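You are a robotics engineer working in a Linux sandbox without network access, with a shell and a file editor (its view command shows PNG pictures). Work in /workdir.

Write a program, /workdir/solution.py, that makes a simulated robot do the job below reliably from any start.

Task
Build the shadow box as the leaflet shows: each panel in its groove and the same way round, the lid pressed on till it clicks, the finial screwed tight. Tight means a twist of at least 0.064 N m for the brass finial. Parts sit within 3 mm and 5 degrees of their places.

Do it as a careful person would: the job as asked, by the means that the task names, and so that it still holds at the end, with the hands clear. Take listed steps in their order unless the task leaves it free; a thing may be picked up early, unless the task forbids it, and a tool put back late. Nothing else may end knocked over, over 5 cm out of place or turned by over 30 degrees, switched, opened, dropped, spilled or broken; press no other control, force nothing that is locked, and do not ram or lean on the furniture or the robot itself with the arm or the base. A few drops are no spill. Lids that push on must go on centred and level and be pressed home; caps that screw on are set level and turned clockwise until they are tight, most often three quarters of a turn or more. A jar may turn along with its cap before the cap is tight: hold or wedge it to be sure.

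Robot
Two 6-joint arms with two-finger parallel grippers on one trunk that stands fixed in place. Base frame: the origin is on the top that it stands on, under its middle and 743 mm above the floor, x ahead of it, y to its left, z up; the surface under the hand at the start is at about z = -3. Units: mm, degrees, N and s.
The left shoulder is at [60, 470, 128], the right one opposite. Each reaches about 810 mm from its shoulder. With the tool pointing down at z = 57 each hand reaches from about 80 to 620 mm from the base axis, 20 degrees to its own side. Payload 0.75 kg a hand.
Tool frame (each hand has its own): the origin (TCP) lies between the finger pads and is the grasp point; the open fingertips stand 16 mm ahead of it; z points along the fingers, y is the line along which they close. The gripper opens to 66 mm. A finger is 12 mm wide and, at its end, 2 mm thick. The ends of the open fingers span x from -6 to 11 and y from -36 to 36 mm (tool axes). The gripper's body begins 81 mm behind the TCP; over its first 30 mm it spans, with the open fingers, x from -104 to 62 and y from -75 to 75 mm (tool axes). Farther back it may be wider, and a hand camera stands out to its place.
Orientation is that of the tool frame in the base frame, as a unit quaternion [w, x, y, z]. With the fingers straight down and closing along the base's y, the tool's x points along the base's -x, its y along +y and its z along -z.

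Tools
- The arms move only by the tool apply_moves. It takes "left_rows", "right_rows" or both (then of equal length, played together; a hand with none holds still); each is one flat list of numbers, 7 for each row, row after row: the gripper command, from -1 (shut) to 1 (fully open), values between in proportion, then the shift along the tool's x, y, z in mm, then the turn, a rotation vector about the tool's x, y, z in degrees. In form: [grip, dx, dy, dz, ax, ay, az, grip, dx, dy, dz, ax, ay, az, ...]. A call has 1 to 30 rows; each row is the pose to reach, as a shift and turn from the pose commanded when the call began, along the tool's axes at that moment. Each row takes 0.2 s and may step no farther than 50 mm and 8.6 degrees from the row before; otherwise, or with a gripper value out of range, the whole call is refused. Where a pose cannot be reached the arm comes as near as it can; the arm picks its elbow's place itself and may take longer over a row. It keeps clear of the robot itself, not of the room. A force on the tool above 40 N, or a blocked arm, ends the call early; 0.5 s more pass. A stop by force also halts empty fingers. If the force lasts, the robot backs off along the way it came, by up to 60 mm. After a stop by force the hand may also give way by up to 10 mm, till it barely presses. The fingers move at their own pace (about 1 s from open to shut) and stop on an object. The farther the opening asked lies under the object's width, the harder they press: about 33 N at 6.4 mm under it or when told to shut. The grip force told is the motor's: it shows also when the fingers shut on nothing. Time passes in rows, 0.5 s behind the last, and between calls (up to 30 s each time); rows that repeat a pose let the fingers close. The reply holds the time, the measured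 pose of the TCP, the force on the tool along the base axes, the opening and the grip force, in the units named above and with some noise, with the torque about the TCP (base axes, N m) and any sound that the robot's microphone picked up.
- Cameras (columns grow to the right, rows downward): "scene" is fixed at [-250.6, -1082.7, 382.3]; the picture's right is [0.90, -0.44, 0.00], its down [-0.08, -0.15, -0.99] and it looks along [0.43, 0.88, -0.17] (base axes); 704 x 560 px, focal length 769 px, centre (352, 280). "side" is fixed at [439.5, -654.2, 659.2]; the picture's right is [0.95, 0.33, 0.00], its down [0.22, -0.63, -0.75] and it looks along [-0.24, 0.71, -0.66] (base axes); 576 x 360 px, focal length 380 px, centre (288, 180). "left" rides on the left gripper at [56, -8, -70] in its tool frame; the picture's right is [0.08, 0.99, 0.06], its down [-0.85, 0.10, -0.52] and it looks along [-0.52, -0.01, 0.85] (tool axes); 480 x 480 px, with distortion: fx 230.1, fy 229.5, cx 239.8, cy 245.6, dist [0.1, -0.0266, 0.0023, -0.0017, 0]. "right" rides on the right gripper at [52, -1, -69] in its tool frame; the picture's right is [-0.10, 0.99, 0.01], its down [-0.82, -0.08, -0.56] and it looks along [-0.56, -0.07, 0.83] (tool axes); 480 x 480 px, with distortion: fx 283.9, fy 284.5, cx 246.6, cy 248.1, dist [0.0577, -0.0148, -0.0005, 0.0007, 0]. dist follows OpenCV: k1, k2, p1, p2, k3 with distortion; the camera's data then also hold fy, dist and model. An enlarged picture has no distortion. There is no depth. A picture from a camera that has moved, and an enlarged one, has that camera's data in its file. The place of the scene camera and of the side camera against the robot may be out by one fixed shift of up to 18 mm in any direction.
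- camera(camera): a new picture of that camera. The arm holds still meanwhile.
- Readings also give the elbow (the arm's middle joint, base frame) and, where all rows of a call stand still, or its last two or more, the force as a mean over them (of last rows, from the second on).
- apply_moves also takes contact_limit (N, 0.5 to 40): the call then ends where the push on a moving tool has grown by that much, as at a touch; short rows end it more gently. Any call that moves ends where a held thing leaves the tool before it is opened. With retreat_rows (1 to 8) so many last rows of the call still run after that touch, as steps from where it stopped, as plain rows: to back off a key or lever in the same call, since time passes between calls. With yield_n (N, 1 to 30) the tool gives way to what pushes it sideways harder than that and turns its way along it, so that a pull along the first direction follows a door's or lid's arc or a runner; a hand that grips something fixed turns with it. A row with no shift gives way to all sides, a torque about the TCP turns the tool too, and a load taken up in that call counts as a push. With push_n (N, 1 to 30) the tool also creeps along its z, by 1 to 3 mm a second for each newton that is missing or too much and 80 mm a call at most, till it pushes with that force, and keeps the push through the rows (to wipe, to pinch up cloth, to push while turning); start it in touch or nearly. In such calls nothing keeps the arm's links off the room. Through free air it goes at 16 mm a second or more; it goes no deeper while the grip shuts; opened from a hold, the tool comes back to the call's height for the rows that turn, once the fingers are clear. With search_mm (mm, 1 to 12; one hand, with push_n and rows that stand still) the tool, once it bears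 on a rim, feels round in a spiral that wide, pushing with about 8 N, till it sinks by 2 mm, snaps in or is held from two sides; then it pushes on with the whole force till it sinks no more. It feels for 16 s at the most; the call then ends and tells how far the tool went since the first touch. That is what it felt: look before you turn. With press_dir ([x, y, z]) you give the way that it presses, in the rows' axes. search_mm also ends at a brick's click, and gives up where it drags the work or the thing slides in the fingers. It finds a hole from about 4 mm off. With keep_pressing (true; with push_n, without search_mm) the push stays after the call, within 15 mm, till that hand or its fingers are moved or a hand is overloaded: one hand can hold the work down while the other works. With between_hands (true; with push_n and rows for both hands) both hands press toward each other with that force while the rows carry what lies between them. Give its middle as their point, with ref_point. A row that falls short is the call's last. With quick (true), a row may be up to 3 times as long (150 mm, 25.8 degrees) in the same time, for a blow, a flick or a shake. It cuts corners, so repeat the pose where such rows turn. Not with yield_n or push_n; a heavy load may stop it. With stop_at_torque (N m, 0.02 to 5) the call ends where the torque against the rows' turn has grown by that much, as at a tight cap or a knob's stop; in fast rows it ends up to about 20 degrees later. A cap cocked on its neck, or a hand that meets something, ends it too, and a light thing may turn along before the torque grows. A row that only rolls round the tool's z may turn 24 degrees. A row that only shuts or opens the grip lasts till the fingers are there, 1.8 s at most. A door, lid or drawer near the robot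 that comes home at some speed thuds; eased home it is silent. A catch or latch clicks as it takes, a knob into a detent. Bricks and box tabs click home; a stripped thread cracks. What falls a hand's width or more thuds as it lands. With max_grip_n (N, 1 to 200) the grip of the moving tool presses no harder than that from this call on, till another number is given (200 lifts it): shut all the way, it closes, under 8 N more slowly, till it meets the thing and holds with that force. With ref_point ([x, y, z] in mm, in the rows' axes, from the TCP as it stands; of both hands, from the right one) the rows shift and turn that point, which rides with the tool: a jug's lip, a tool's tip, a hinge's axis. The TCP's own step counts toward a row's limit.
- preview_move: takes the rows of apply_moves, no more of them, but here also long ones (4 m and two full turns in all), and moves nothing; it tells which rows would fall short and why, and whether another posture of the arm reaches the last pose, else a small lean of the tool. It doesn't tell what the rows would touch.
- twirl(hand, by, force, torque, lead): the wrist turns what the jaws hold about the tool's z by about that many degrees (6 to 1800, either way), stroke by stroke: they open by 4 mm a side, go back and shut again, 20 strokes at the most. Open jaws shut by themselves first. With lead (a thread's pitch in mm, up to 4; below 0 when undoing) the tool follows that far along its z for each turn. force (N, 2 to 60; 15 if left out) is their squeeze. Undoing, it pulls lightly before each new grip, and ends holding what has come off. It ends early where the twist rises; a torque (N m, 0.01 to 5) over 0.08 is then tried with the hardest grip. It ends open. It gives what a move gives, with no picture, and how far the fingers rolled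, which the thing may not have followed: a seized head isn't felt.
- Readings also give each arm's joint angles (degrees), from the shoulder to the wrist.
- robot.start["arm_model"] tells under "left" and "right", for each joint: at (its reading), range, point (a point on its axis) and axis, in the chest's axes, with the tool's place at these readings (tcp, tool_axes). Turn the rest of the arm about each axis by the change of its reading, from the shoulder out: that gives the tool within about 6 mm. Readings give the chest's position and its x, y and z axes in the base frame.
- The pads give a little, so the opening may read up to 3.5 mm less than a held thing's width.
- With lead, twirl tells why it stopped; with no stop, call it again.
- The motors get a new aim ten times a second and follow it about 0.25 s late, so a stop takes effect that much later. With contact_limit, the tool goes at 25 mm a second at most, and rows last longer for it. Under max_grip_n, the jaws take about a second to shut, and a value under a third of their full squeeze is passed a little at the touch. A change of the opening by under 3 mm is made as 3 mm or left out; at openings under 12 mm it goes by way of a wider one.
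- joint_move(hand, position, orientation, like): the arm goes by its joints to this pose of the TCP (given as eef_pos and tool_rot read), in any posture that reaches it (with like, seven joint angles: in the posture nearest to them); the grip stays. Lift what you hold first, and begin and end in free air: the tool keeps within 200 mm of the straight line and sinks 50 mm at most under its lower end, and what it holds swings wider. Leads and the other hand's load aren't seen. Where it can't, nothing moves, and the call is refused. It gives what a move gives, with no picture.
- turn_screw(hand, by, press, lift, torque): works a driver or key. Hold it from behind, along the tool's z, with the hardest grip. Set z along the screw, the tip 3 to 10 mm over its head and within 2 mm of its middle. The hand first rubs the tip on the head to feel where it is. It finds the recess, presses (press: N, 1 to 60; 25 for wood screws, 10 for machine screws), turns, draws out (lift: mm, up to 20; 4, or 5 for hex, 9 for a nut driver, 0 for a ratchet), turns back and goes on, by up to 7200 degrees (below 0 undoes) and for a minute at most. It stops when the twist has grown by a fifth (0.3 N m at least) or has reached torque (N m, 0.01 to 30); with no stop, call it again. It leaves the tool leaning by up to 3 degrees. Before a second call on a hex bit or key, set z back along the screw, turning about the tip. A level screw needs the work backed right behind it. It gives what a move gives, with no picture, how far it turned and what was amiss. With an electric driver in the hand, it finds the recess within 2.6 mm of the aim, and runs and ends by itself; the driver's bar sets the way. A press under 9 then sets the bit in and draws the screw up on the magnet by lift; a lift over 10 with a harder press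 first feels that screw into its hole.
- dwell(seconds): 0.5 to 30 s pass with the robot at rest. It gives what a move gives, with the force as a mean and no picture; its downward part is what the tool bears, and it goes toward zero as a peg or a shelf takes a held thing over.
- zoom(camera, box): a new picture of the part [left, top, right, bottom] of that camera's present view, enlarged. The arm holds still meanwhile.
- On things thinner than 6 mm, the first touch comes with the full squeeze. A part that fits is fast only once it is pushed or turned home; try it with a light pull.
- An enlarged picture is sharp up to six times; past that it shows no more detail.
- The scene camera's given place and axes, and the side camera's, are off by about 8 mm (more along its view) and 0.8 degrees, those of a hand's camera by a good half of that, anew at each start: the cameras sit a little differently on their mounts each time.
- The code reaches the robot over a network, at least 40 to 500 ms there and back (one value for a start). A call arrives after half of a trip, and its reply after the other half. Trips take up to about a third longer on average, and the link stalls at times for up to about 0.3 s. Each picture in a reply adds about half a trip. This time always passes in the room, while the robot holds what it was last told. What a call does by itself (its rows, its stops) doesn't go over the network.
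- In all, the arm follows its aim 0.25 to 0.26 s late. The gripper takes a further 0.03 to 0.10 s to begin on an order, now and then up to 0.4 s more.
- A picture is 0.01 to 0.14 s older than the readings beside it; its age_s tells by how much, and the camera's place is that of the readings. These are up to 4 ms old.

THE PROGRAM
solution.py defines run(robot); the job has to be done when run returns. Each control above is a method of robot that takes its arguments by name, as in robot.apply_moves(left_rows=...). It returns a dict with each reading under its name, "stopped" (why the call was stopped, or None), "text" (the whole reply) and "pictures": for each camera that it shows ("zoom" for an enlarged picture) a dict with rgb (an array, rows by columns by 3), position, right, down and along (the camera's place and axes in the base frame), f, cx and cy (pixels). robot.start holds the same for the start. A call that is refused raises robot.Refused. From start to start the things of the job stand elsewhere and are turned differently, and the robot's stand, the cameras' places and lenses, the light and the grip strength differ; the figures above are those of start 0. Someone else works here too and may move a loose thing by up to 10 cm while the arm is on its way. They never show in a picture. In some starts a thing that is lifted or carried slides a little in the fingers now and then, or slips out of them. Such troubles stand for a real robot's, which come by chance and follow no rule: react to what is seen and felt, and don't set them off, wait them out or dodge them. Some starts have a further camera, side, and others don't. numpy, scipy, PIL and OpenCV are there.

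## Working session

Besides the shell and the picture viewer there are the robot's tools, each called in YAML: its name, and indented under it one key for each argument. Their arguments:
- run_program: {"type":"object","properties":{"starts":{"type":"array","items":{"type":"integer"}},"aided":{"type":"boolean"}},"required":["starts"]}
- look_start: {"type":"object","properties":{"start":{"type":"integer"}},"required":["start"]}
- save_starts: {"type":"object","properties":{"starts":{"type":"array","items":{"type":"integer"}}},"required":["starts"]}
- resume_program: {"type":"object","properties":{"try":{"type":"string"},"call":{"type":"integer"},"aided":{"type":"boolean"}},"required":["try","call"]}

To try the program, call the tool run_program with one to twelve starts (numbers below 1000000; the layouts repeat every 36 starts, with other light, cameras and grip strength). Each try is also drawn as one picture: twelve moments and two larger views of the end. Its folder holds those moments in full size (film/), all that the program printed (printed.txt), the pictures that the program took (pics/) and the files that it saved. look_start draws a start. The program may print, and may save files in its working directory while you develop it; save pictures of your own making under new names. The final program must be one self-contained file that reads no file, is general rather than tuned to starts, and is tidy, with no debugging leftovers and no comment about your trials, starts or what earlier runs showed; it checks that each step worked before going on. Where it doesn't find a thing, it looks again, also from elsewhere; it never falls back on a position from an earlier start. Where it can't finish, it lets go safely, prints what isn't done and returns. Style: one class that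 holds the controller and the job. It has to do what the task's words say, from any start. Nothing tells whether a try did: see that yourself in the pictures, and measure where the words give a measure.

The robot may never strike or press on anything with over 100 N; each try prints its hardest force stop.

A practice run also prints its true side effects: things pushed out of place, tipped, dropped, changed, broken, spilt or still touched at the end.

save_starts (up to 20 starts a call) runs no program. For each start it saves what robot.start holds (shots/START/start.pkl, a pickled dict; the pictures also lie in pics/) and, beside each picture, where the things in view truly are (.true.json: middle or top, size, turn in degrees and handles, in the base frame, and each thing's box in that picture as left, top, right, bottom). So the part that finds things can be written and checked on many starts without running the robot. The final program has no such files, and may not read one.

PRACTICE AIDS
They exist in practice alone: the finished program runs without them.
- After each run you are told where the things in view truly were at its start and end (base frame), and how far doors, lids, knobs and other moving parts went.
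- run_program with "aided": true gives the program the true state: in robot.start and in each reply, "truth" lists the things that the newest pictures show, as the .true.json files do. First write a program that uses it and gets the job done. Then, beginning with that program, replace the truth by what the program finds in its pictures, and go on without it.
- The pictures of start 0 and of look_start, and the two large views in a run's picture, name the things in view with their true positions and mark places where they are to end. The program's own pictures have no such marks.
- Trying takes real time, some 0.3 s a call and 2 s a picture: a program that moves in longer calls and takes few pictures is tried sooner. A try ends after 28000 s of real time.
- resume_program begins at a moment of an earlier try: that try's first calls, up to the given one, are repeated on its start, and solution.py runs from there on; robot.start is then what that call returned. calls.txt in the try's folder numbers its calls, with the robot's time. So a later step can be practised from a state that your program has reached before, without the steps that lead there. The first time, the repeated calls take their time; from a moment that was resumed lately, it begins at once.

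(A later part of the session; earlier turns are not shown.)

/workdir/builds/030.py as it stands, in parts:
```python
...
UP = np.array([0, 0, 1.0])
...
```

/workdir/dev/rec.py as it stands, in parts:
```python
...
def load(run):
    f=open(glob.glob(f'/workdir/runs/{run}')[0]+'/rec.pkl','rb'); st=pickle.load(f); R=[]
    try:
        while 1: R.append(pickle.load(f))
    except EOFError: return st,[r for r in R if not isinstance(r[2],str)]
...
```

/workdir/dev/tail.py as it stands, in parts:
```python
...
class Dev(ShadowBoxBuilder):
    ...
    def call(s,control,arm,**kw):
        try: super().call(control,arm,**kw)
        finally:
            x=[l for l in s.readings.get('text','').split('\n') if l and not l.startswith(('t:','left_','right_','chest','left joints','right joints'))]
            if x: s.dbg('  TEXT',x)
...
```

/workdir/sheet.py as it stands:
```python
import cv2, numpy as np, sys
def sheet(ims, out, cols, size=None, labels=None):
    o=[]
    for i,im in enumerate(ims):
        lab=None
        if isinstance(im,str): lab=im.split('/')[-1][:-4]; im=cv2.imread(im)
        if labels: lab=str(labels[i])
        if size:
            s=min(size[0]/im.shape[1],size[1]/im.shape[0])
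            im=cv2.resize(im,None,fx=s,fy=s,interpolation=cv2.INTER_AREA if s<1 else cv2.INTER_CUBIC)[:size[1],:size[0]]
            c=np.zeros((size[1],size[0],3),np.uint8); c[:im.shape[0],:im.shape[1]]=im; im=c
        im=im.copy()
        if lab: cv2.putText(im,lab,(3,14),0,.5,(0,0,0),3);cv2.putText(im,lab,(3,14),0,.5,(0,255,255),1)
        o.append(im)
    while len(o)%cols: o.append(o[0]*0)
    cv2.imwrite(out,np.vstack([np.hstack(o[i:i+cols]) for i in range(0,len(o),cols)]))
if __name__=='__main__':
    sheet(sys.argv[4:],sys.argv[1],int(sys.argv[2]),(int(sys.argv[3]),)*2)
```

run_program:
  starts: [120,121,122,123,124,125,126,127,128,129,130,131]
  aided: true

```text
start 120: the program ran to its end; ended at 1390 s after 636 calls; force stops 0; side effects: none; picture: runs/030_start120/film.png
truly, at the start (base frame, mm): grooved case middle [350.0, 53.0, 48.0], turned 44.0 degrees; sky panel middle [392.0, -276.0, 45.0], turned 75.0 degrees; hills panel middle [318.0, -256.0, 45.0], turned 75.0 degrees; village panel middle [308.0, 309.0, 45.0], turned 94.0 degrees; forest panel middle [355.0, -266.0, 45.0], turned 75.0 degrees; stag panel middle [403.0, 315.0, 45.0], turned 94.0 degrees; clear pane middle [356.0, 312.0, 45.0], turned 94.0 degrees; gabled lid middle [222.0, -295.0, 31.0], turned 89.0 degrees; brass finial middle [183.0, 291.0, 3.0], turned 106.0 degrees; shadow box leaflet middle [565.0, -92.0, 126.0], turned -92.0 degrees; slotted board middle [332.0, 311.0, 1.0], turned -86.0 degrees; panel board middle [313.0, -255.0, 1.0], turned -105.0 degrees
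truly, at the end (base frame, mm): grooved case middle [204.0, 1.0, 48.0], turned 179.0 degrees; sky panel middle [203.0, -26.0, 54.0], turned 179.0 degrees; hills panel middle [204.0, -15.0, 54.0], turned 179.0 degrees; village panel middle [204.0, -4.0, 54.0], turned 179.0 degrees; forest panel middle [204.0, 6.0, 54.0], turned 179.0 degrees; stag panel middle [205.0, 16.0, 54.0], turned 179.0 degrees; clear pane middle [204.0, 27.0, 54.0], turned 179.0 degrees; gabled lid middle [204.0, 1.0, 121.0], turned -1.0 degrees; brass finial middle [204.0, 1.0, 153.0], turned -71.0 degrees; panel board middle [309.0, -256.0, 1.0], turned -105.0 degrees; slotted board middle [327.0, 312.0, 1.0], turned -86.0 degrees
bring the case within reach: the case is not where it was put
The shadow box is built.

start 121: the program ran to its end; ended at 1610 s after 661 calls; force stops 0; side effects: none; picture: runs/030_start121/film.png
truly, at the start (base frame, mm): grooved case middle [281.0, 15.0, 47.0], turned 147.0 degrees; sky panel middle [347.0, -215.0, 44.0], turned 88.0 degrees; hills panel middle [360.0, 279.0, 44.0], turned -94.0 degrees; village panel middle [269.0, -213.0, 44.0], turned -91.0 degrees; forest panel middle [308.0, -214.0, 44.0], turned 88.0 degrees; stag panel middle [263.0, 285.0, 44.0], turned 86.0 degrees; clear pane middle [311.0, 282.0, 44.0], turned 86.0 degrees; gabled lid middle [151.0, -216.0, 31.0], turned -93.0 degrees; brass finial middle [147.0, 323.0, 1.0], turned -72.0 degrees; shadow box leaflet middle [514.0, -78.0, 125.0], turned -92.0 degrees; panel board middle [264.0, -213.0, 0.0], turned -92.0 degrees; slotted board middle [287.0, 284.0, 0.0], turned -94.0 degrees
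truly, at the end (base frame, mm): grooved case middle [193.0, -1.0, 47.0], turned -180.0 degrees; sky panel middle [193.0, -27.0, 54.0], turned -180.0 degrees; hills panel middle [193.0, -17.0, 54.0], turned -180.0 degrees; village panel middle [192.0, -6.0, 54.0], turned -180.0 degrees; forest panel middle [193.0, 5.0, 54.0], turned 180.0 degrees; stag panel middle [193.0, 15.0, 54.0], turned -180.0 degrees; clear pane middle [193.0, 26.0, 54.0], turned -180.0 degrees; gabled lid middle [193.0, -1.0, 122.0], turned 0.0 degrees; brass finial middle [147.0, 323.0, 1.0], turned -72.0 degrees; slotted board middle [282.0, 286.0, 0.0], turned -94.0 degrees; panel board middle [262.0, -215.0, 0.0], turned -92.0 degrees; shadow box leaflet middle [514.0, -78.0, 125.0], turned -92.0 degrees
find the parts: the sky panel is not in any slot
find the parts: the sky panel is not in any slot
press the lid on: stopped in row 7 (right hand): the held thing left the tool; the commanded pose is now the measured one
set the finial on: left hand out of reach, approached as far as the arm can: row 1 (row 1: the arm would meet the robot's body; short by 4.0 mm and 0.0 degrees)
set the finial on: left hand out of reach, approached as far as the arm can: row 2 (row 2: the arm would meet the robot's body; short by 5.0 mm and 0.0 degrees)
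set the finial on: left hand out of reach, approached as far as the arm can: row 2 (row 2: the arm would meet the robot's body; short by 4.0 mm and 0.0 degrees)
set the finial on: left hand out of reach, approached as far as the arm can: row 2 (row 2: the arm would meet the robot's body; short by 5.0 mm and 0.0 degrees)
set the finial on: left hand out of reach, approached as far as the arm can: row 2 (row 2: the arm would meet the robot's body; short by 5.0 mm and 0.0 degrees)
set the finial on: left hand out of reach, approached as far as the arm can: row 2 (row 2: the arm would meet the robot's body; short by 5.0 mm and 0.0 degrees)
Not done: set the finial on, screw the finial tight, check the finial

start 122: the program ran to its end; ended at 930 s after 373 calls; force stops 0; side effects: none; picture: runs/030_start122/film.png
truly, at the start (base frame, mm): grooved case middle [301.0, 60.0, 56.0], turned 19.0 degrees; sky panel middle [352.0, -236.0, 53.0], turned 85.0 degrees; hills panel middle [270.0, -229.0, 53.0], turned 86.0 degrees; village panel middle [422.0, 272.0, 53.0], turned 90.0 degrees; forest panel middle [311.0, -233.0, 53.0], turned 86.0 degrees; stag panel middle [319.0, 272.0, 53.0], turned 90.0 degrees; clear pane middle [370.0, 272.0, 53.0], turned 90.0 degrees; gabled lid middle [191.0, -286.0, 41.0], turned 93.0 degrees; brass finial middle [188.0, 292.0, 7.0], turned -31.0 degrees; panel board middle [265.0, -229.0, 5.0], turned -94.0 degrees; slotted board middle [344.0, 272.0, 5.0], turned -90.0 degrees; shadow box leaflet middle [560.0, 48.0, 130.0], turned -93.0 degrees
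truly, at the end (base frame, mm): grooved case middle [199.0, -2.0, 56.0], turned -180.0 degrees; sky panel middle [199.0, -31.0, 62.0], turned -180.0 degrees; hills panel middle [199.0, -19.0, 62.0], turned 180.0 degrees; village panel middle [199.0, -7.0, 62.0], turned -180.0 degrees; forest panel middle [361.0, -237.0, 15.0], turned 86.0 degrees; stag panel middle [319.0, 272.0, 53.0], turned 90.0 degrees; clear pane middle [370.0, 272.0, 53.0], turned 90.0 degrees; gabled lid middle [190.0, -286.0, 41.0], turned 93.0 degrees; brass finial middle [188.0, 292.0, 7.0], turned -31.0 degrees; panel board middle [264.0, -229.0, 5.0], turned -94.0 degrees; slotted board middle [344.0, 272.0, 5.0], turned -90.0 degrees
fit the forest panel: stopped in row 8 (right hand): the held thing left the tool; the commanded pose is now the measured one
fit the forest panel: the forest panel is not in any slot
fit the forest panel: the forest panel is not in any slot
fit the forest panel: the forest panel is not in any slot
fit the forest panel: the forest panel is not in any slot
fit the forest panel: the forest panel is not in any slot
Not done: fit the forest panel, fit the stag panel, fit the clear pane, press the lid on, check the lid, set the finial on, screw the finial tight, check the finial

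start 123: the program ran to its end; ended at 1445 s after 649 calls; force stops 0; side effects: none; picture: runs/030_start123/film.png
truly, at the start (base frame, mm): grooved case middle [295.0, 66.0, 52.0], turned -35.0 degrees; sky panel middle [420.0, -193.0, 49.0], turned 81.0 degrees; hills panel middle [382.0, -187.0, 49.0], turned -99.0 degrees; village panel middle [242.0, 327.0, 49.0], turned -76.0 degrees; forest panel middle [345.0, -181.0, 49.0], turned -99.0 degrees; stag panel middle [333.0, 350.0, 49.0], turned -76.0 degrees; clear pane middle [287.0, 338.0, 49.0], turned 104.0 degrees; gabled lid middle [236.0, -231.0, 34.0], turned -112.0 degrees; brass finial middle [174.0, 347.0, 22.0], turned 25.0 degrees; panel board middle [340.0, -180.0, 5.0], turned -99.0 degrees; shadow box leaflet middle [561.0, 60.0, 130.0], turned -86.0 degrees; slotted board middle [265.0, 333.0, 5.0], turned -76.0 degrees
truly, at the end (base frame, mm): grooved case middle [188.0, 0.0, 52.0], turned -166.0 degrees; sky panel middle [195.0, -25.0, 58.0], turned -165.0 degrees; hills panel middle [192.0, -16.0, 58.0], turned -166.0 degrees; village panel middle [190.0, -6.0, 58.0], turned -166.0 degrees; forest panel middle [187.0, 5.0, 58.0], turned -165.0 degrees; stag panel middle [185.0, 15.0, 58.0], turned -166.0 degrees; clear pane middle [181.0, 25.0, 58.0], turned 15.0 degrees; gabled lid middle [188.0, 0.0, 125.0], turned -165.0 degrees; brass finial middle [188.0, 0.0, 156.0], turned -164.0 degrees; slotted board middle [264.0, 332.0, 5.0], turned -76.0 degrees; panel board middle [339.0, -181.0, 5.0], turned -100.0 degrees
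set the finial on: the finial is no longer where it was
The shadow box is built.

start 124: the program ran to its end; ended at 581 s after 256 calls; force stops 0; side effects: none; picture: runs/030_start124/film.png
truly, at the start (base frame, mm): grooved case middle [207.0, -3.0, 56.0], turned -100.0 degrees; sky panel middle [270.0, 322.0, 52.0], turned 99.0 degrees; hills panel middle [318.0, 330.0, 52.0], turned -81.0 degrees; village panel middle [278.0, -212.0, 52.0], turned -86.0 degrees; forest panel middle [356.0, -207.0, 52.0], turned 93.0 degrees; stag panel middle [317.0, -209.0, 52.0], turned 94.0 degrees; clear pane middle [222.0, 314.0, 52.0], turned 99.0 degrees; gabled lid middle [175.0, -261.0, 41.0], turned 180.0 degrees; brass finial middle [142.0, 364.0, 25.0], turned 16.0 degrees; two-hook tree half middle [357.0, -735.0, 108.0], turned -85.0 degrees; slotted board middle [246.0, 318.0, 8.0], turned -81.0 degrees; four-hook tree half middle [438.0, -749.0, 103.0], turned -85.0 degrees; tree board middle [397.0, -737.0, 8.0], turned -85.0 degrees; panel board middle [273.0, -212.0, 8.0], turned -87.0 degrees; shadow box leaflet middle [492.0, 85.0, 132.0], turned -84.0 degrees
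truly, at the end (base frame, mm): grooved case middle [194.0, 13.0, 56.0], turned 0.0 degrees; sky panel middle [185.0, 83.0, 48.0], turned 21.0 degrees; hills panel middle [318.0, 330.0, 52.0], turned -81.0 degrees; village panel middle [278.0, -212.0, 52.0], turned -86.0 degrees; forest panel middle [356.0, -207.0, 52.0], turned 93.0 degrees; stag panel middle [317.0, -209.0, 52.0], turned 94.0 degrees; clear pane middle [222.0, 315.0, 52.0], turned 99.0 degrees; gabled lid middle [175.0, -261.0, 41.0], turned 180.0 degrees; brass finial middle [141.0, 365.0, 25.0], turned 15.0 degrees; slotted board middle [246.0, 318.0, 8.0], turned -81.0 degrees; panel board middle [273.0, -212.0, 8.0], turned -87.0 degrees; shadow box leaflet middle [492.0, 85.0, 132.0], turned -84.0 degrees
fit the sky panel: stopped in row 10 (left hand): the held thing left the tool; the commanded pose is now the measured one
fit the sky panel: the sky panel is not in any slot
fit the sky panel: the sky panel is not in any slot
fit the sky panel: the sky panel is not in any slot
fit the sky panel: the sky panel is not in any slot
fit the sky panel: the sky panel is not in any slot
Not done: fit the sky panel, fit the hills panel, fit the village panel, fit the forest panel, fit the stag panel, fit the clear pane, press the lid on, check the lid, set the finial on, screw the finial tight, check the finial

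start 125: the program ran to its end; ended at 1751 s after 847 calls; force stops 0; side effects: none; picture: runs/030_start125/film.png
truly, at the start (base frame, mm): grooved case middle [315.0, 24.0, 56.0], turned -106.0 degrees; sky panel middle [338.0, -230.0, 53.0], turned 80.0 degrees; hills panel middle [254.0, -216.0, 53.0], turned 80.0 degrees; village panel middle [358.0, 300.0, 53.0], turned 84.0 degrees; forest panel middle [296.0, -223.0, 53.0], turned 80.0 degrees; stag panel middle [411.0, 295.0, 53.0], turned -95.0 degrees; clear pane middle [305.0, 306.0, 53.0], turned -96.0 degrees; gabled lid middle [158.0, -249.0, 40.0], turned 97.0 degrees; brass finial middle [242.0, 369.0, 23.0], turned 16.0 degrees; shadow box leaflet middle [565.0, 21.0, 128.0], turned -96.0 degrees; panel board middle [249.0, -215.0, 4.0], turned -100.0 degrees; slotted board middle [332.0, 303.0, 4.0], turned -96.0 degrees
truly, at the end (base frame, mm): grooved case middle [186.0, 15.0, 56.0], turned 178.0 degrees; sky panel middle [185.0, -15.0, 63.0], turned 178.0 degrees; hills panel middle [185.0, -3.0, 63.0], turned 178.0 degrees; village panel middle [185.0, 9.0, 63.0], turned 178.0 degrees; forest panel middle [186.0, 21.0, 63.0], turned 178.0 degrees; stag panel middle [186.0, 33.0, 63.0], turned 178.0 degrees; clear pane middle [186.0, 45.0, 63.0], turned -2.0 degrees; gabled lid middle [186.0, 15.0, 138.0], turned -2.0 degrees; brass finial middle [186.0, 15.0, 174.0], turned -163.0 degrees; panel board middle [249.0, -215.0, 4.0], turned -100.0 degrees; slotted board middle [330.0, 303.0, 4.0], turned -96.0 degrees
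set the finial on: the finial did not go onto the stud
set the finial on: the finial did not go onto the stud
set the finial on: the finial did not go onto the stud
set the finial on: the finial did not go onto the stud
The shadow box is built.

start 126: the program ran to its end; ended at 1820 s after 832 calls; force stops 0; side effects: none; picture: runs/030_start126/film.png
truly, at the start (base frame, mm): grooved case middle [258.0, 19.0, 57.0], turned -124.0 degrees; sky panel middle [216.0, 286.0, 54.0], turned -78.0 degrees; hills panel middle [266.0, 296.0, 54.0], turned 102.0 degrees; village panel middle [316.0, 307.0, 54.0], turned 102.0 degrees; forest panel middle [317.0, -253.0, 54.0], turned 82.0 degrees; stag panel middle [277.0, -248.0, 54.0], turned 82.0 degrees; clear pane middle [355.0, -259.0, 54.0], turned -98.0 degrees; gabled lid middle [173.0, -220.0, 42.0], turned 39.0 degrees; brass finial middle [94.0, 340.0, 9.0], turned 67.0 degrees; slotted board middle [241.0, 291.0, 7.0], turned -78.0 degrees; shadow box leaflet middle [530.0, -3.0, 132.0], turned -78.0 degrees; panel board middle [272.0, -247.0, 7.0], turned -98.0 degrees
truly, at the end (base frame, mm): grooved case middle [194.0, 8.0, 57.0], turned 0.0 degrees; sky panel middle [195.0, 35.0, 64.0], turned 0.0 degrees; hills panel middle [195.0, 24.0, 64.0], turned -1.0 degrees; village panel middle [194.0, 13.0, 64.0], turned 0.0 degrees; forest panel middle [194.0, 2.0, 64.0], turned 0.0 degrees; stag panel middle [193.0, -9.0, 64.0], turned 0.0 degrees; clear pane middle [193.0, -20.0, 64.0], turned 180.0 degrees; gabled lid middle [194.0, 8.0, 136.0], turned 0.0 degrees; brass finial middle [194.0, 8.0, 170.0], turned 173.0 degrees; slotted board middle [239.0, 292.0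, 7.0], turned -78.0 degrees; panel board middle [268.0, -248.0, 7.0], turned -98.0 degrees
set the finial on: the finial is no longer where it was
set the finial on: the lid is not where it should be
set the finial on: the lid is not where it should be
set the finial on: the lid is not where it should be
The shadow box is built.

start 127: the program ran to its end; ended at 1375 s after 678 calls; force stops 0; side effects: none; picture: runs/030_start127/film.png
truly, at the start (base frame, mm): grooved case middle [250.0, 44.0, 51.0], turned 67.0 degrees; sky panel middle [389.0, 285.0, 48.0], turned 77.0 degrees; hills panel middle [351.0, 294.0, 48.0], turned -103.0 degrees; village panel middle [196.0, -251.0, 48.0], turned 83.0 degrees; forest panel middle [312.0, 302.0, 48.0], turned -103.0 degrees; stag panel middle [245.0, -257.0, 48.0], turned 83.0 degrees; clear pane middle [294.0, -263.0, 48.0], turned 83.0 degrees; gabled lid middle [85.0, -278.0, 29.0], turned -87.0 degrees; brass finial middle [174.0, 317.0, 5.0], turned -76.0 degrees; panel board middle [307.0, 303.0, 3.0], turned -103.0 degrees; slotted board middle [220.0, -254.0, 3.0], turned -97.0 degrees; four-hook tree half middle [229.0, -813.0, 107.0], turned -100.0 degrees; two-hook tree half middle [148.0, -774.0, 113.0], turned -100.0 degrees; tree board middle [189.0, -788.0, 4.0], turned -100.0 degrees
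truly, at the end (base frame, mm): grooved case middle [199.0, 3.0, 51.0], turned 0.0 degrees; sky panel middle [200.0, 30.0, 58.0], turned 0.0 degrees; hills panel middle [200.0, 19.0, 58.0], turned 0.0 degrees; village panel middle [199.0, 9.0, 58.0], turned 0.0 degrees; forest panel middle [200.0, -2.0, 58.0], turned 0.0 degrees; stag panel middle [199.0, -13.0, 58.0], turned 0.0 degrees; clear pane middle [200.0, -24.0, 58.0], turned -180.0 degrees; gabled lid middle [199.0, 3.0, 127.0], turned -180.0 degrees; brass finial middle [199.0, 3.0, 160.0], turned -31.0 degrees; slotted board middle [220.0, -255.0, 3.0], turned -97.0 degrees; panel board middle [306.0, 304.0, 3.0], turned -103.0 degrees; shadow box leaflet middle [480.0, -43.0, 128.0], turned -101.0 degrees
set the finial on: stopped in row 8 (left hand): the held thing left the tool; the commanded pose is now the measured one
The shadow box is built.

start 128: the program ran to its end; ended at 1570 s after 732 calls; force stops 0; side effects: none; picture: runs/030_start128/film.png
truly, at the start (base frame, mm): grooved case middle [253.0, -29.0, 58.0], turned -3.0 degrees; sky panel middle [385.0, -229.0, 54.0], turned 96.0 degrees; hills panel middle [303.0, -237.0, 54.0], turned 96.0 degrees; village panel middle [182.0, 243.0, 54.0], turned -67.0 degrees; forest panel middle [344.0, -233.0, 54.0], turned 96.0 degrees; stag panel middle [277.0, 284.0, 54.0], turned -67.0 degrees; clear pane middle [230.0, 264.0, 54.0], turned 113.0 degrees; gabled lid middle [251.0, -316.0, 42.0], turned 93.0 degrees; brass finial middle [68.0, 230.0, 9.0], turned -83.0 degrees; shadow box leaflet middle [496.0, 141.0, 131.0], turned -93.0 degrees; panel board middle [298.0, -238.0, 7.0], turned -84.0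 degrees; slotted board middle [206.0, 253.0, 7.0], turned -67.0 degrees
truly, at the end (base frame, mm): grooved case middle [192.0, 2.0, 58.0], turned 177.0 degrees; sky panel middle [191.0, -26.0, 64.0], turned 177.0 degrees; hills panel middle [192.0, -15.0, 64.0], turned 177.0 degrees; village panel middle [192.0, -4.0, 64.0], turned 177.0 degrees; forest panel middle [193.0, 8.0, 64.0], turned 177.0 degrees; stag panel middle [193.0, 19.0, 64.0], turned 177.0 degrees; clear pane middle [194.0, 31.0, 64.0], turned 178.0 degrees; gabled lid middle [192.0, 2.0, 137.0], turned -3.0 degrees; brass finial middle [192.0, 2.0, 171.0], turned -19.0 degrees; slotted board middle [205.0, 254.0, 7.0], turned -66.0 degrees; panel board middle [296.0, -238.0, 7.0], turned -84.0 degrees; shadow box leaflet middle [496.0, 141.0, 131.0], turned -93.0 degrees
set the finial on: the finial did not go onto the stud
set the finial on: the finial did not go onto the stud
The shadow box is built.

start 129: the program ran to its end; ended at 1543 s after 722 calls; force stops 0; side effects: none; picture: runs/030_start129/film.png
truly, at the start (base frame, mm): grooved case middle [350.0, 88.0, 49.0], turned 149.0 degrees; sky panel middle [432.0, -169.0, 46.0], turned 87.0 degrees; hills panel middle [395.0, -167.0, 46.0], turned -93.0 degrees; village panel middle [242.0, 355.0, 46.0], turned -94.0 degrees; forest panel middle [358.0, -165.0, 46.0], turned -93.0 degrees; stag panel middle [334.0, 348.0, 46.0], turned -94.0 degrees; clear pane middle [288.0, 352.0, 46.0], turned 86.0 degrees; gabled lid middle [233.0, -134.0, 31.0], turned 115.0 degrees; brass finial middle [242.0, 479.0, 5.0], turned 70.0 degrees; panel board middle [354.0, -165.0, 3.0], turned -93.0 degrees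; slotted board middle [265.0, 354.0, 3.0], turned -94.0 degrees; shadow box leaflet middle [564.0, 167.0, 128.0], turned -86.0 degrees
truly, at the end (base frame, mm): grooved case middle [178.0, 18.0, 49.0], turned -164.0 degrees; sky panel middle [186.0, -6.0, 55.0], turned -163.0 degrees; hills panel middle [183.0, 4.0, 55.0], turned -164.0 degrees; village panel middle [179.0, 14.0, 55.0], turned -164.0 degrees; forest panel middle [177.0, 23.0, 55.0], turned -164.0 degrees; stag panel middle [174.0, 34.0, 55.0], turned -164.0 degrees; clear pane middle [171.0, 43.0, 55.0], turned -164.0 degrees; gabled lid middle [178.0, 18.0, 120.0], turned -164.0 degrees; brass finial middle [178.0, 18.0, 154.0], turned 50.0 degrees; slotted board middle [264.0, 354.0, 3.0], turned -94.0 degrees; panel board middle [352.0, -166.0, 3.0], turned -93.0 degrees; shadow box leaflet middle [564.0, 167.0, 128.0], turned -86.0 degrees
bring the case within reach: the case is not where it was put
fit the sky panel: the sky panel did not enter its groove
set the finial on: the finial is no longer where it was
set the finial on: the finial is no longer where it was
The shadow box is built.

start 130: the program ran to its end; ended at 1394 s after 609 calls; force stops 0; side effects: none; picture: runs/030_start130/film.png
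truly, at the start (base frame, mm): grooved case middle [165.0, -11.0, 59.0], turned 95.0 degrees; sky panel middle [240.0, -266.0, 56.0], turned -107.0 degrees; hills panel middle [281.0, -279.0, 56.0], turned 73.0 degrees; village panel middle [407.0, 201.0, 56.0], turned 78.0 degrees; forest panel middle [200.0, -254.0, 56.0], turned -107.0 degrees; stag panel middle [303.0, 224.0, 56.0], turned 78.0 degrees; clear pane middle [355.0, 213.0, 56.0], turned 78.0 degrees; gabled lid middle [107.0, -231.0, 44.0], turned -88.0 degrees; brass finial middle [182.0, 300.0, 9.0], turned 27.0 degrees; shadow box leaflet middle [493.0, -100.0, 131.0], turned -105.0 degrees; slotted board middle [329.0, 218.0, 7.0], turned -102.0 degrees; panel board middle [195.0, -252.0, 7.0], turned -107.0 degrees
truly, at the end (base frame, mm): grooved case middle [193.0, 0.0, 59.0], turned -180.0 degrees; sky panel middle [193.0, -29.0, 66.0], turned -180.0 degrees; hills panel middle [193.0, -17.0, 66.0], turned -180.0 degrees; village panel middle [193.0, -5.0, 66.0], turned -180.0 degrees; forest panel middle [193.0, 6.0, 66.0], turned -180.0 degrees; stag panel middle [194.0, 18.0, 66.0], turned -180.0 degrees; clear pane middle [193.0, 29.0, 66.0], turned -180.0 degrees; gabled lid middle [193.0, 0.0, 141.0], turned -180.0 degrees; brass finial middle [193.0, 0.0, 176.0], turned 35.0 degrees; panel board middle [195.0, -253.0, 7.0], turned -108.0 degrees; slotted board middle [328.0, 219.0, 7.0], turned -102.0 degrees; shadow box leaflet middle [493.0, -100.0, 131.0], turned -105.0 degrees
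set the finial on: the finial is not between the fingers
The shadow box is built.

start 131: the program ran to its end; ended at 1068 s after 498 calls; force stops 0; side effects: none; picture: runs/030_start131/film.png
truly, at the start (base frame, mm): grooved case middle [366.0, 54.0, 48.0], turned 82.0 degrees; sky panel middle [445.0, 268.0, 45.0], turned 82.0 degrees; hills panel middle [437.0, -199.0, 45.0], turned 93.0 degrees; village panel middle [370.0, 278.0, 45.0], turned 82.0 degrees; forest panel middle [390.0, -202.0, 45.0], turned 93.0 degrees; stag panel middle [407.0, 273.0, 45.0], turned 82.0 degrees; clear pane middle [342.0, -204.0, 45.0], turned -88.0 degrees; gabled lid middle [268.0, -280.0, 30.0], turned 71.0 degrees; brass finial middle [245.0, 315.0, 3.0], turned -179.0 degrees; slotted board middle [366.0, -203.0, 1.0], turned -87.0 degrees; panel board middle [365.0, 279.0, 1.0], turned -98.0 degrees; shadow box leaflet middle [603.0, 54.0, 126.0], turned -94.0 degrees
truly, at the end (base frame, mm): grooved case middle [198.0, -1.0, 48.0], turned -1.0 degrees; sky panel middle [198.0, 25.0, 54.0], turned -1.0 degrees; hills panel middle [198.0, 15.0, 54.0], turned -1.0 degrees; village panel middle [198.0, 5.0, 54.0], turned -1.0 degrees; forest panel middle [197.0, -6.0, 54.0], turned -1.0 degrees; stag panel middle [198.0, -17.0, 54.0], turned -1.0 degrees; clear pane middle [390.0, -202.0, 10.0], turned -87.0 degrees; gabled lid middle [265.0, -281.0, 30.0], turned 71.0 degrees; brass finial middle [245.0, 315.0, 3.0], turned -179.0 degrees; panel board middle [359.0, 281.0, 1.0], turned -98.0 degrees; slotted board middle [363.0, -203.0, 1.0], turned -87.0 degrees
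fit the sky panel: stopped in row 7 (left hand): the held thing left the tool; the commanded pose is now the measured one
fit the clear pane: stopped in row 9 (right hand): the held thing left the tool; the commanded pose is now the measured one
fit the clear pane: the clear pane is no longer where it was
fit the clear pane: the clear pane is not in any slot
fit the clear pane: the clear pane is no longer where it was
fit the clear pane: the clear pane is no longer where it was
fit the clear pane: the clear pane is no longer where it was
Not done: fit the clear pane, press the lid on, check the lid, set the finial on, screw the finial tight, check the finial
```

```bash
cd /workdir
for s in 121 122 124 127 131; do echo $s; grep -B3 "TEXT.*left the tool" runs/030_start$s/log.txt | grep -v approach | cut -c1-110; done; for s in 122 124 131; do ls runs/030_start$s/film | tail -2; done
```

```text
121
[414 t1051]   TEXT ['head pan, tilt: [9.0, 63.4]']
[414 t1051]   grip 10.80
[415 t1054]   TEXT ['head pan, tilt: [9.0, 63.4]']
[416 t1057]   TEXT ['head pan, tilt: [9.0, 63.4]', 'heard: thud', 'stopped in row 7 (right hand): the held thi
122
[256 t622]   see 256 r forest panel 1.00 160 [-1.3  0.9  0.1  0.  -0.3  0. ] misfit 0.06
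[262 t635]   grip 2.00
[263 t638]   TEXT ['stopped in row 8 (right hand): the held thing left the tool; the commanded pose is now the
124
[134 t291]   see 134 l sky panel 0.98 206 [ 0.6  0.3  0.2  0.   0.1 -0.1] misfit 0.55
[140 t301]   grip 1.60
[143 t310]   TEXT ['heard: thud', 'stopped in row 10 (left hand): the held thing left the tool; the commanded 
127
[435 t885]   see 435 l finial 0.79 136 [ 0.6 -0.7  0.4 -0.  -0.   0. ] misfit 0.13
[441 t895]   grip 17.90
[443 t899]   TEXT ['stopped in row 8 (left hand): the held thing left the tool; the commanded pose is now the 
131
[128 t297]   see 128 l sky panel 1.00 100 [-0.3 -0.1  0.1 -0.   0.  -0.2] misfit 0.02
[134 t309]   grip 1.80
[135 t311]   TEXT ['stopped in row 7 (left hand): the held thing left the tool; the commanded pose is now the 
--
[366 t789]   see 366 r clear pane 0.80 241 [-0.7 -1.   0.5 -0.1  1.1  0.1] misfit 1.47
[372 t800]   grip 2.10
[373 t802]   TEXT ['stopped in row 9 (right hand): the held thing left the tool; the commanded pose is now the
10_856s.png
11_930s.png
10_482s.png
11_581s.png
10_940s.png
11_1068s.png
```

```bash
cd /workdir && sed -i "s/'t:','left_','right_','chest',/'t:','head','left_','right_','chest',/" dev/tail.py; cat > /tmp/t7.py <<'EOF'
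from rec import *
for s in 121,122,124,127,131:
    st,R=load(f'030_start{s}')
    for i,(n,k,o) in enumerate(R):
        if o['stopped'] and 'left the' in o['stopped']:
            a='left' if 'left_rows' in k else 'right'
            print(s,i+1,[(r[2]['t'],r[2][a+'_eef_pos'],r[2][a+'_opening']) for r in R[i-3:i+2] if a+'_eef_pos' in r[2]])
st,R=load('030_start121'); print(st['text']); print({k:(p['position'],p['rgb'].shape) for k,p in st['pictures'].items()})
EOF
./py /tmp/t7.py; python sheet.py v/a.jpg 3 560 runs/030_start122/film/11* runs/030_start124/film/11* runs/030_start131/film/11* $(ls runs/030_start122/pics/*.png | tail -1) $(ls runs/030_start124/pics/*.png | tail -5 | head -1) $(ls runs/030_start131/pics/*.png | tail -2 | head -1)
```

```text
121 416 [(1049.2, [142.8, -214.2, 37.8], 33.7), (1051.1, [143.2, -213.9, 37.6], 10.8), (1054.2, [145.5, -215.0, 96.5], 10.8), (1056.6, [148.4, -124.9, 161.9], 0.0), (1058.3, [148.3, -124.8, 162.0], 13.0)]
122 263 [(631.8, [311.8, -224.9, 115.3], 21.8), (633.2, [311.9, -225.2, 107.5], 21.8), (635.1, [311.6, -224.9, 107.4], 2.0), (637.6, [311.4, -224.2, 143.5], 0.0), (639.1, [311.6, -224.6, 142.2], 0.0)]
124 143 [(300.6, [270.8, 315.7, 104.1], 1.6), (305.3, [270.7, 317.2, 217.5], 1.6), (306.4, [271.0, 316.8, 228.4], 1.6), (309.5, [240.9, 100.6, 247.5], 0.0), (310.9, [241.1, 100.2, 247.5], 13.1)]
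127 443 [(893.1, [127.9, 153.7, 15.6], 33.5), (894.7, [127.4, 153.1, 15.8], 17.9), (897.1, [127.0, 154.4, 59.6], 17.9), (899.0, [120.5, 145.3, 63.2], 0.0), (900.4, [120.7, 145.3, 63.1], 12.9)]
131 135 [(305.6, [444.3, 263.0, 105.4], 22.5), (307.1, [444.5, 263.1, 98.0], 22.5), (308.8, [444.7, 263.6, 97.5], 1.8), (310.7, [443.0, 264.3, 120.9], 0.0), (311.9, [441.9, 265.4, 119.3], 0.0)]
131 373 [(797.1, [344.1, -204.2, 107.3], 21.9), (798.4, [344.0, -204.2, 99.3], 21.9), (799.9, [343.6, -203.8, 98.4], 2.1), (802.3, [343.5, -204.4, 138.3], 0.0), (803.5, [343.1, -204.7, 136.5], 0.0)]
t: 0.0
left_eef_pos: [309.2, 282.2, 335.5]
left_tool_rot: [-0.009, 0.002, 1.0, 0.005]
left_wrist_force: [0.3, -0.2, 0.0]
left_wrist_torque: [-0.03, 0.0, -0.01]
left_opening: 66.0
left_gripper_force: 0.0
left_joint angles: [36.9, -4.7, 0.0, 74.6, 0.1, 111.4, 36.7]
left_elbow: [88.1, 449.1, 431.9]
right_eef_pos: [285.9, -12.6, 229.8]
right_tool_rot: [-0.006, -0.006, 1.0, -0.011]
right_wrist_force: [0.2, 0.6, 1.3]
right_wrist_torque: [0.01, 0.02, 0.03]
right_opening: 66.0
right_gripper_force: 0.0
right_joint angles: [63.7, 38.6, 0.0, 31.1, 0.1, 111.8, 63.0]
right_elbow: [164.1, -260.0, 325.1]
chest position: [0.1, 0.0, 128.0]
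chest axes: [[1.0, 0.0002, 0.0], [-0.0002, 1.0, 0.0], [0.0, 0.0, 1.0]]
head pan, tilt: [9.0, 63.4]
{'scene': (array([-85.5,  11.8, 622.2]), (560, 704, 3)), 'right': (array([237.3,  -9.5, 299.3]), (480, 480, 3)), 'left': (array([261.6, 279.7, 402. ]), (480, 480, 3)), 'side': (array([-357.6, -775.4,  760.9]), (360, 576, 3))}
```

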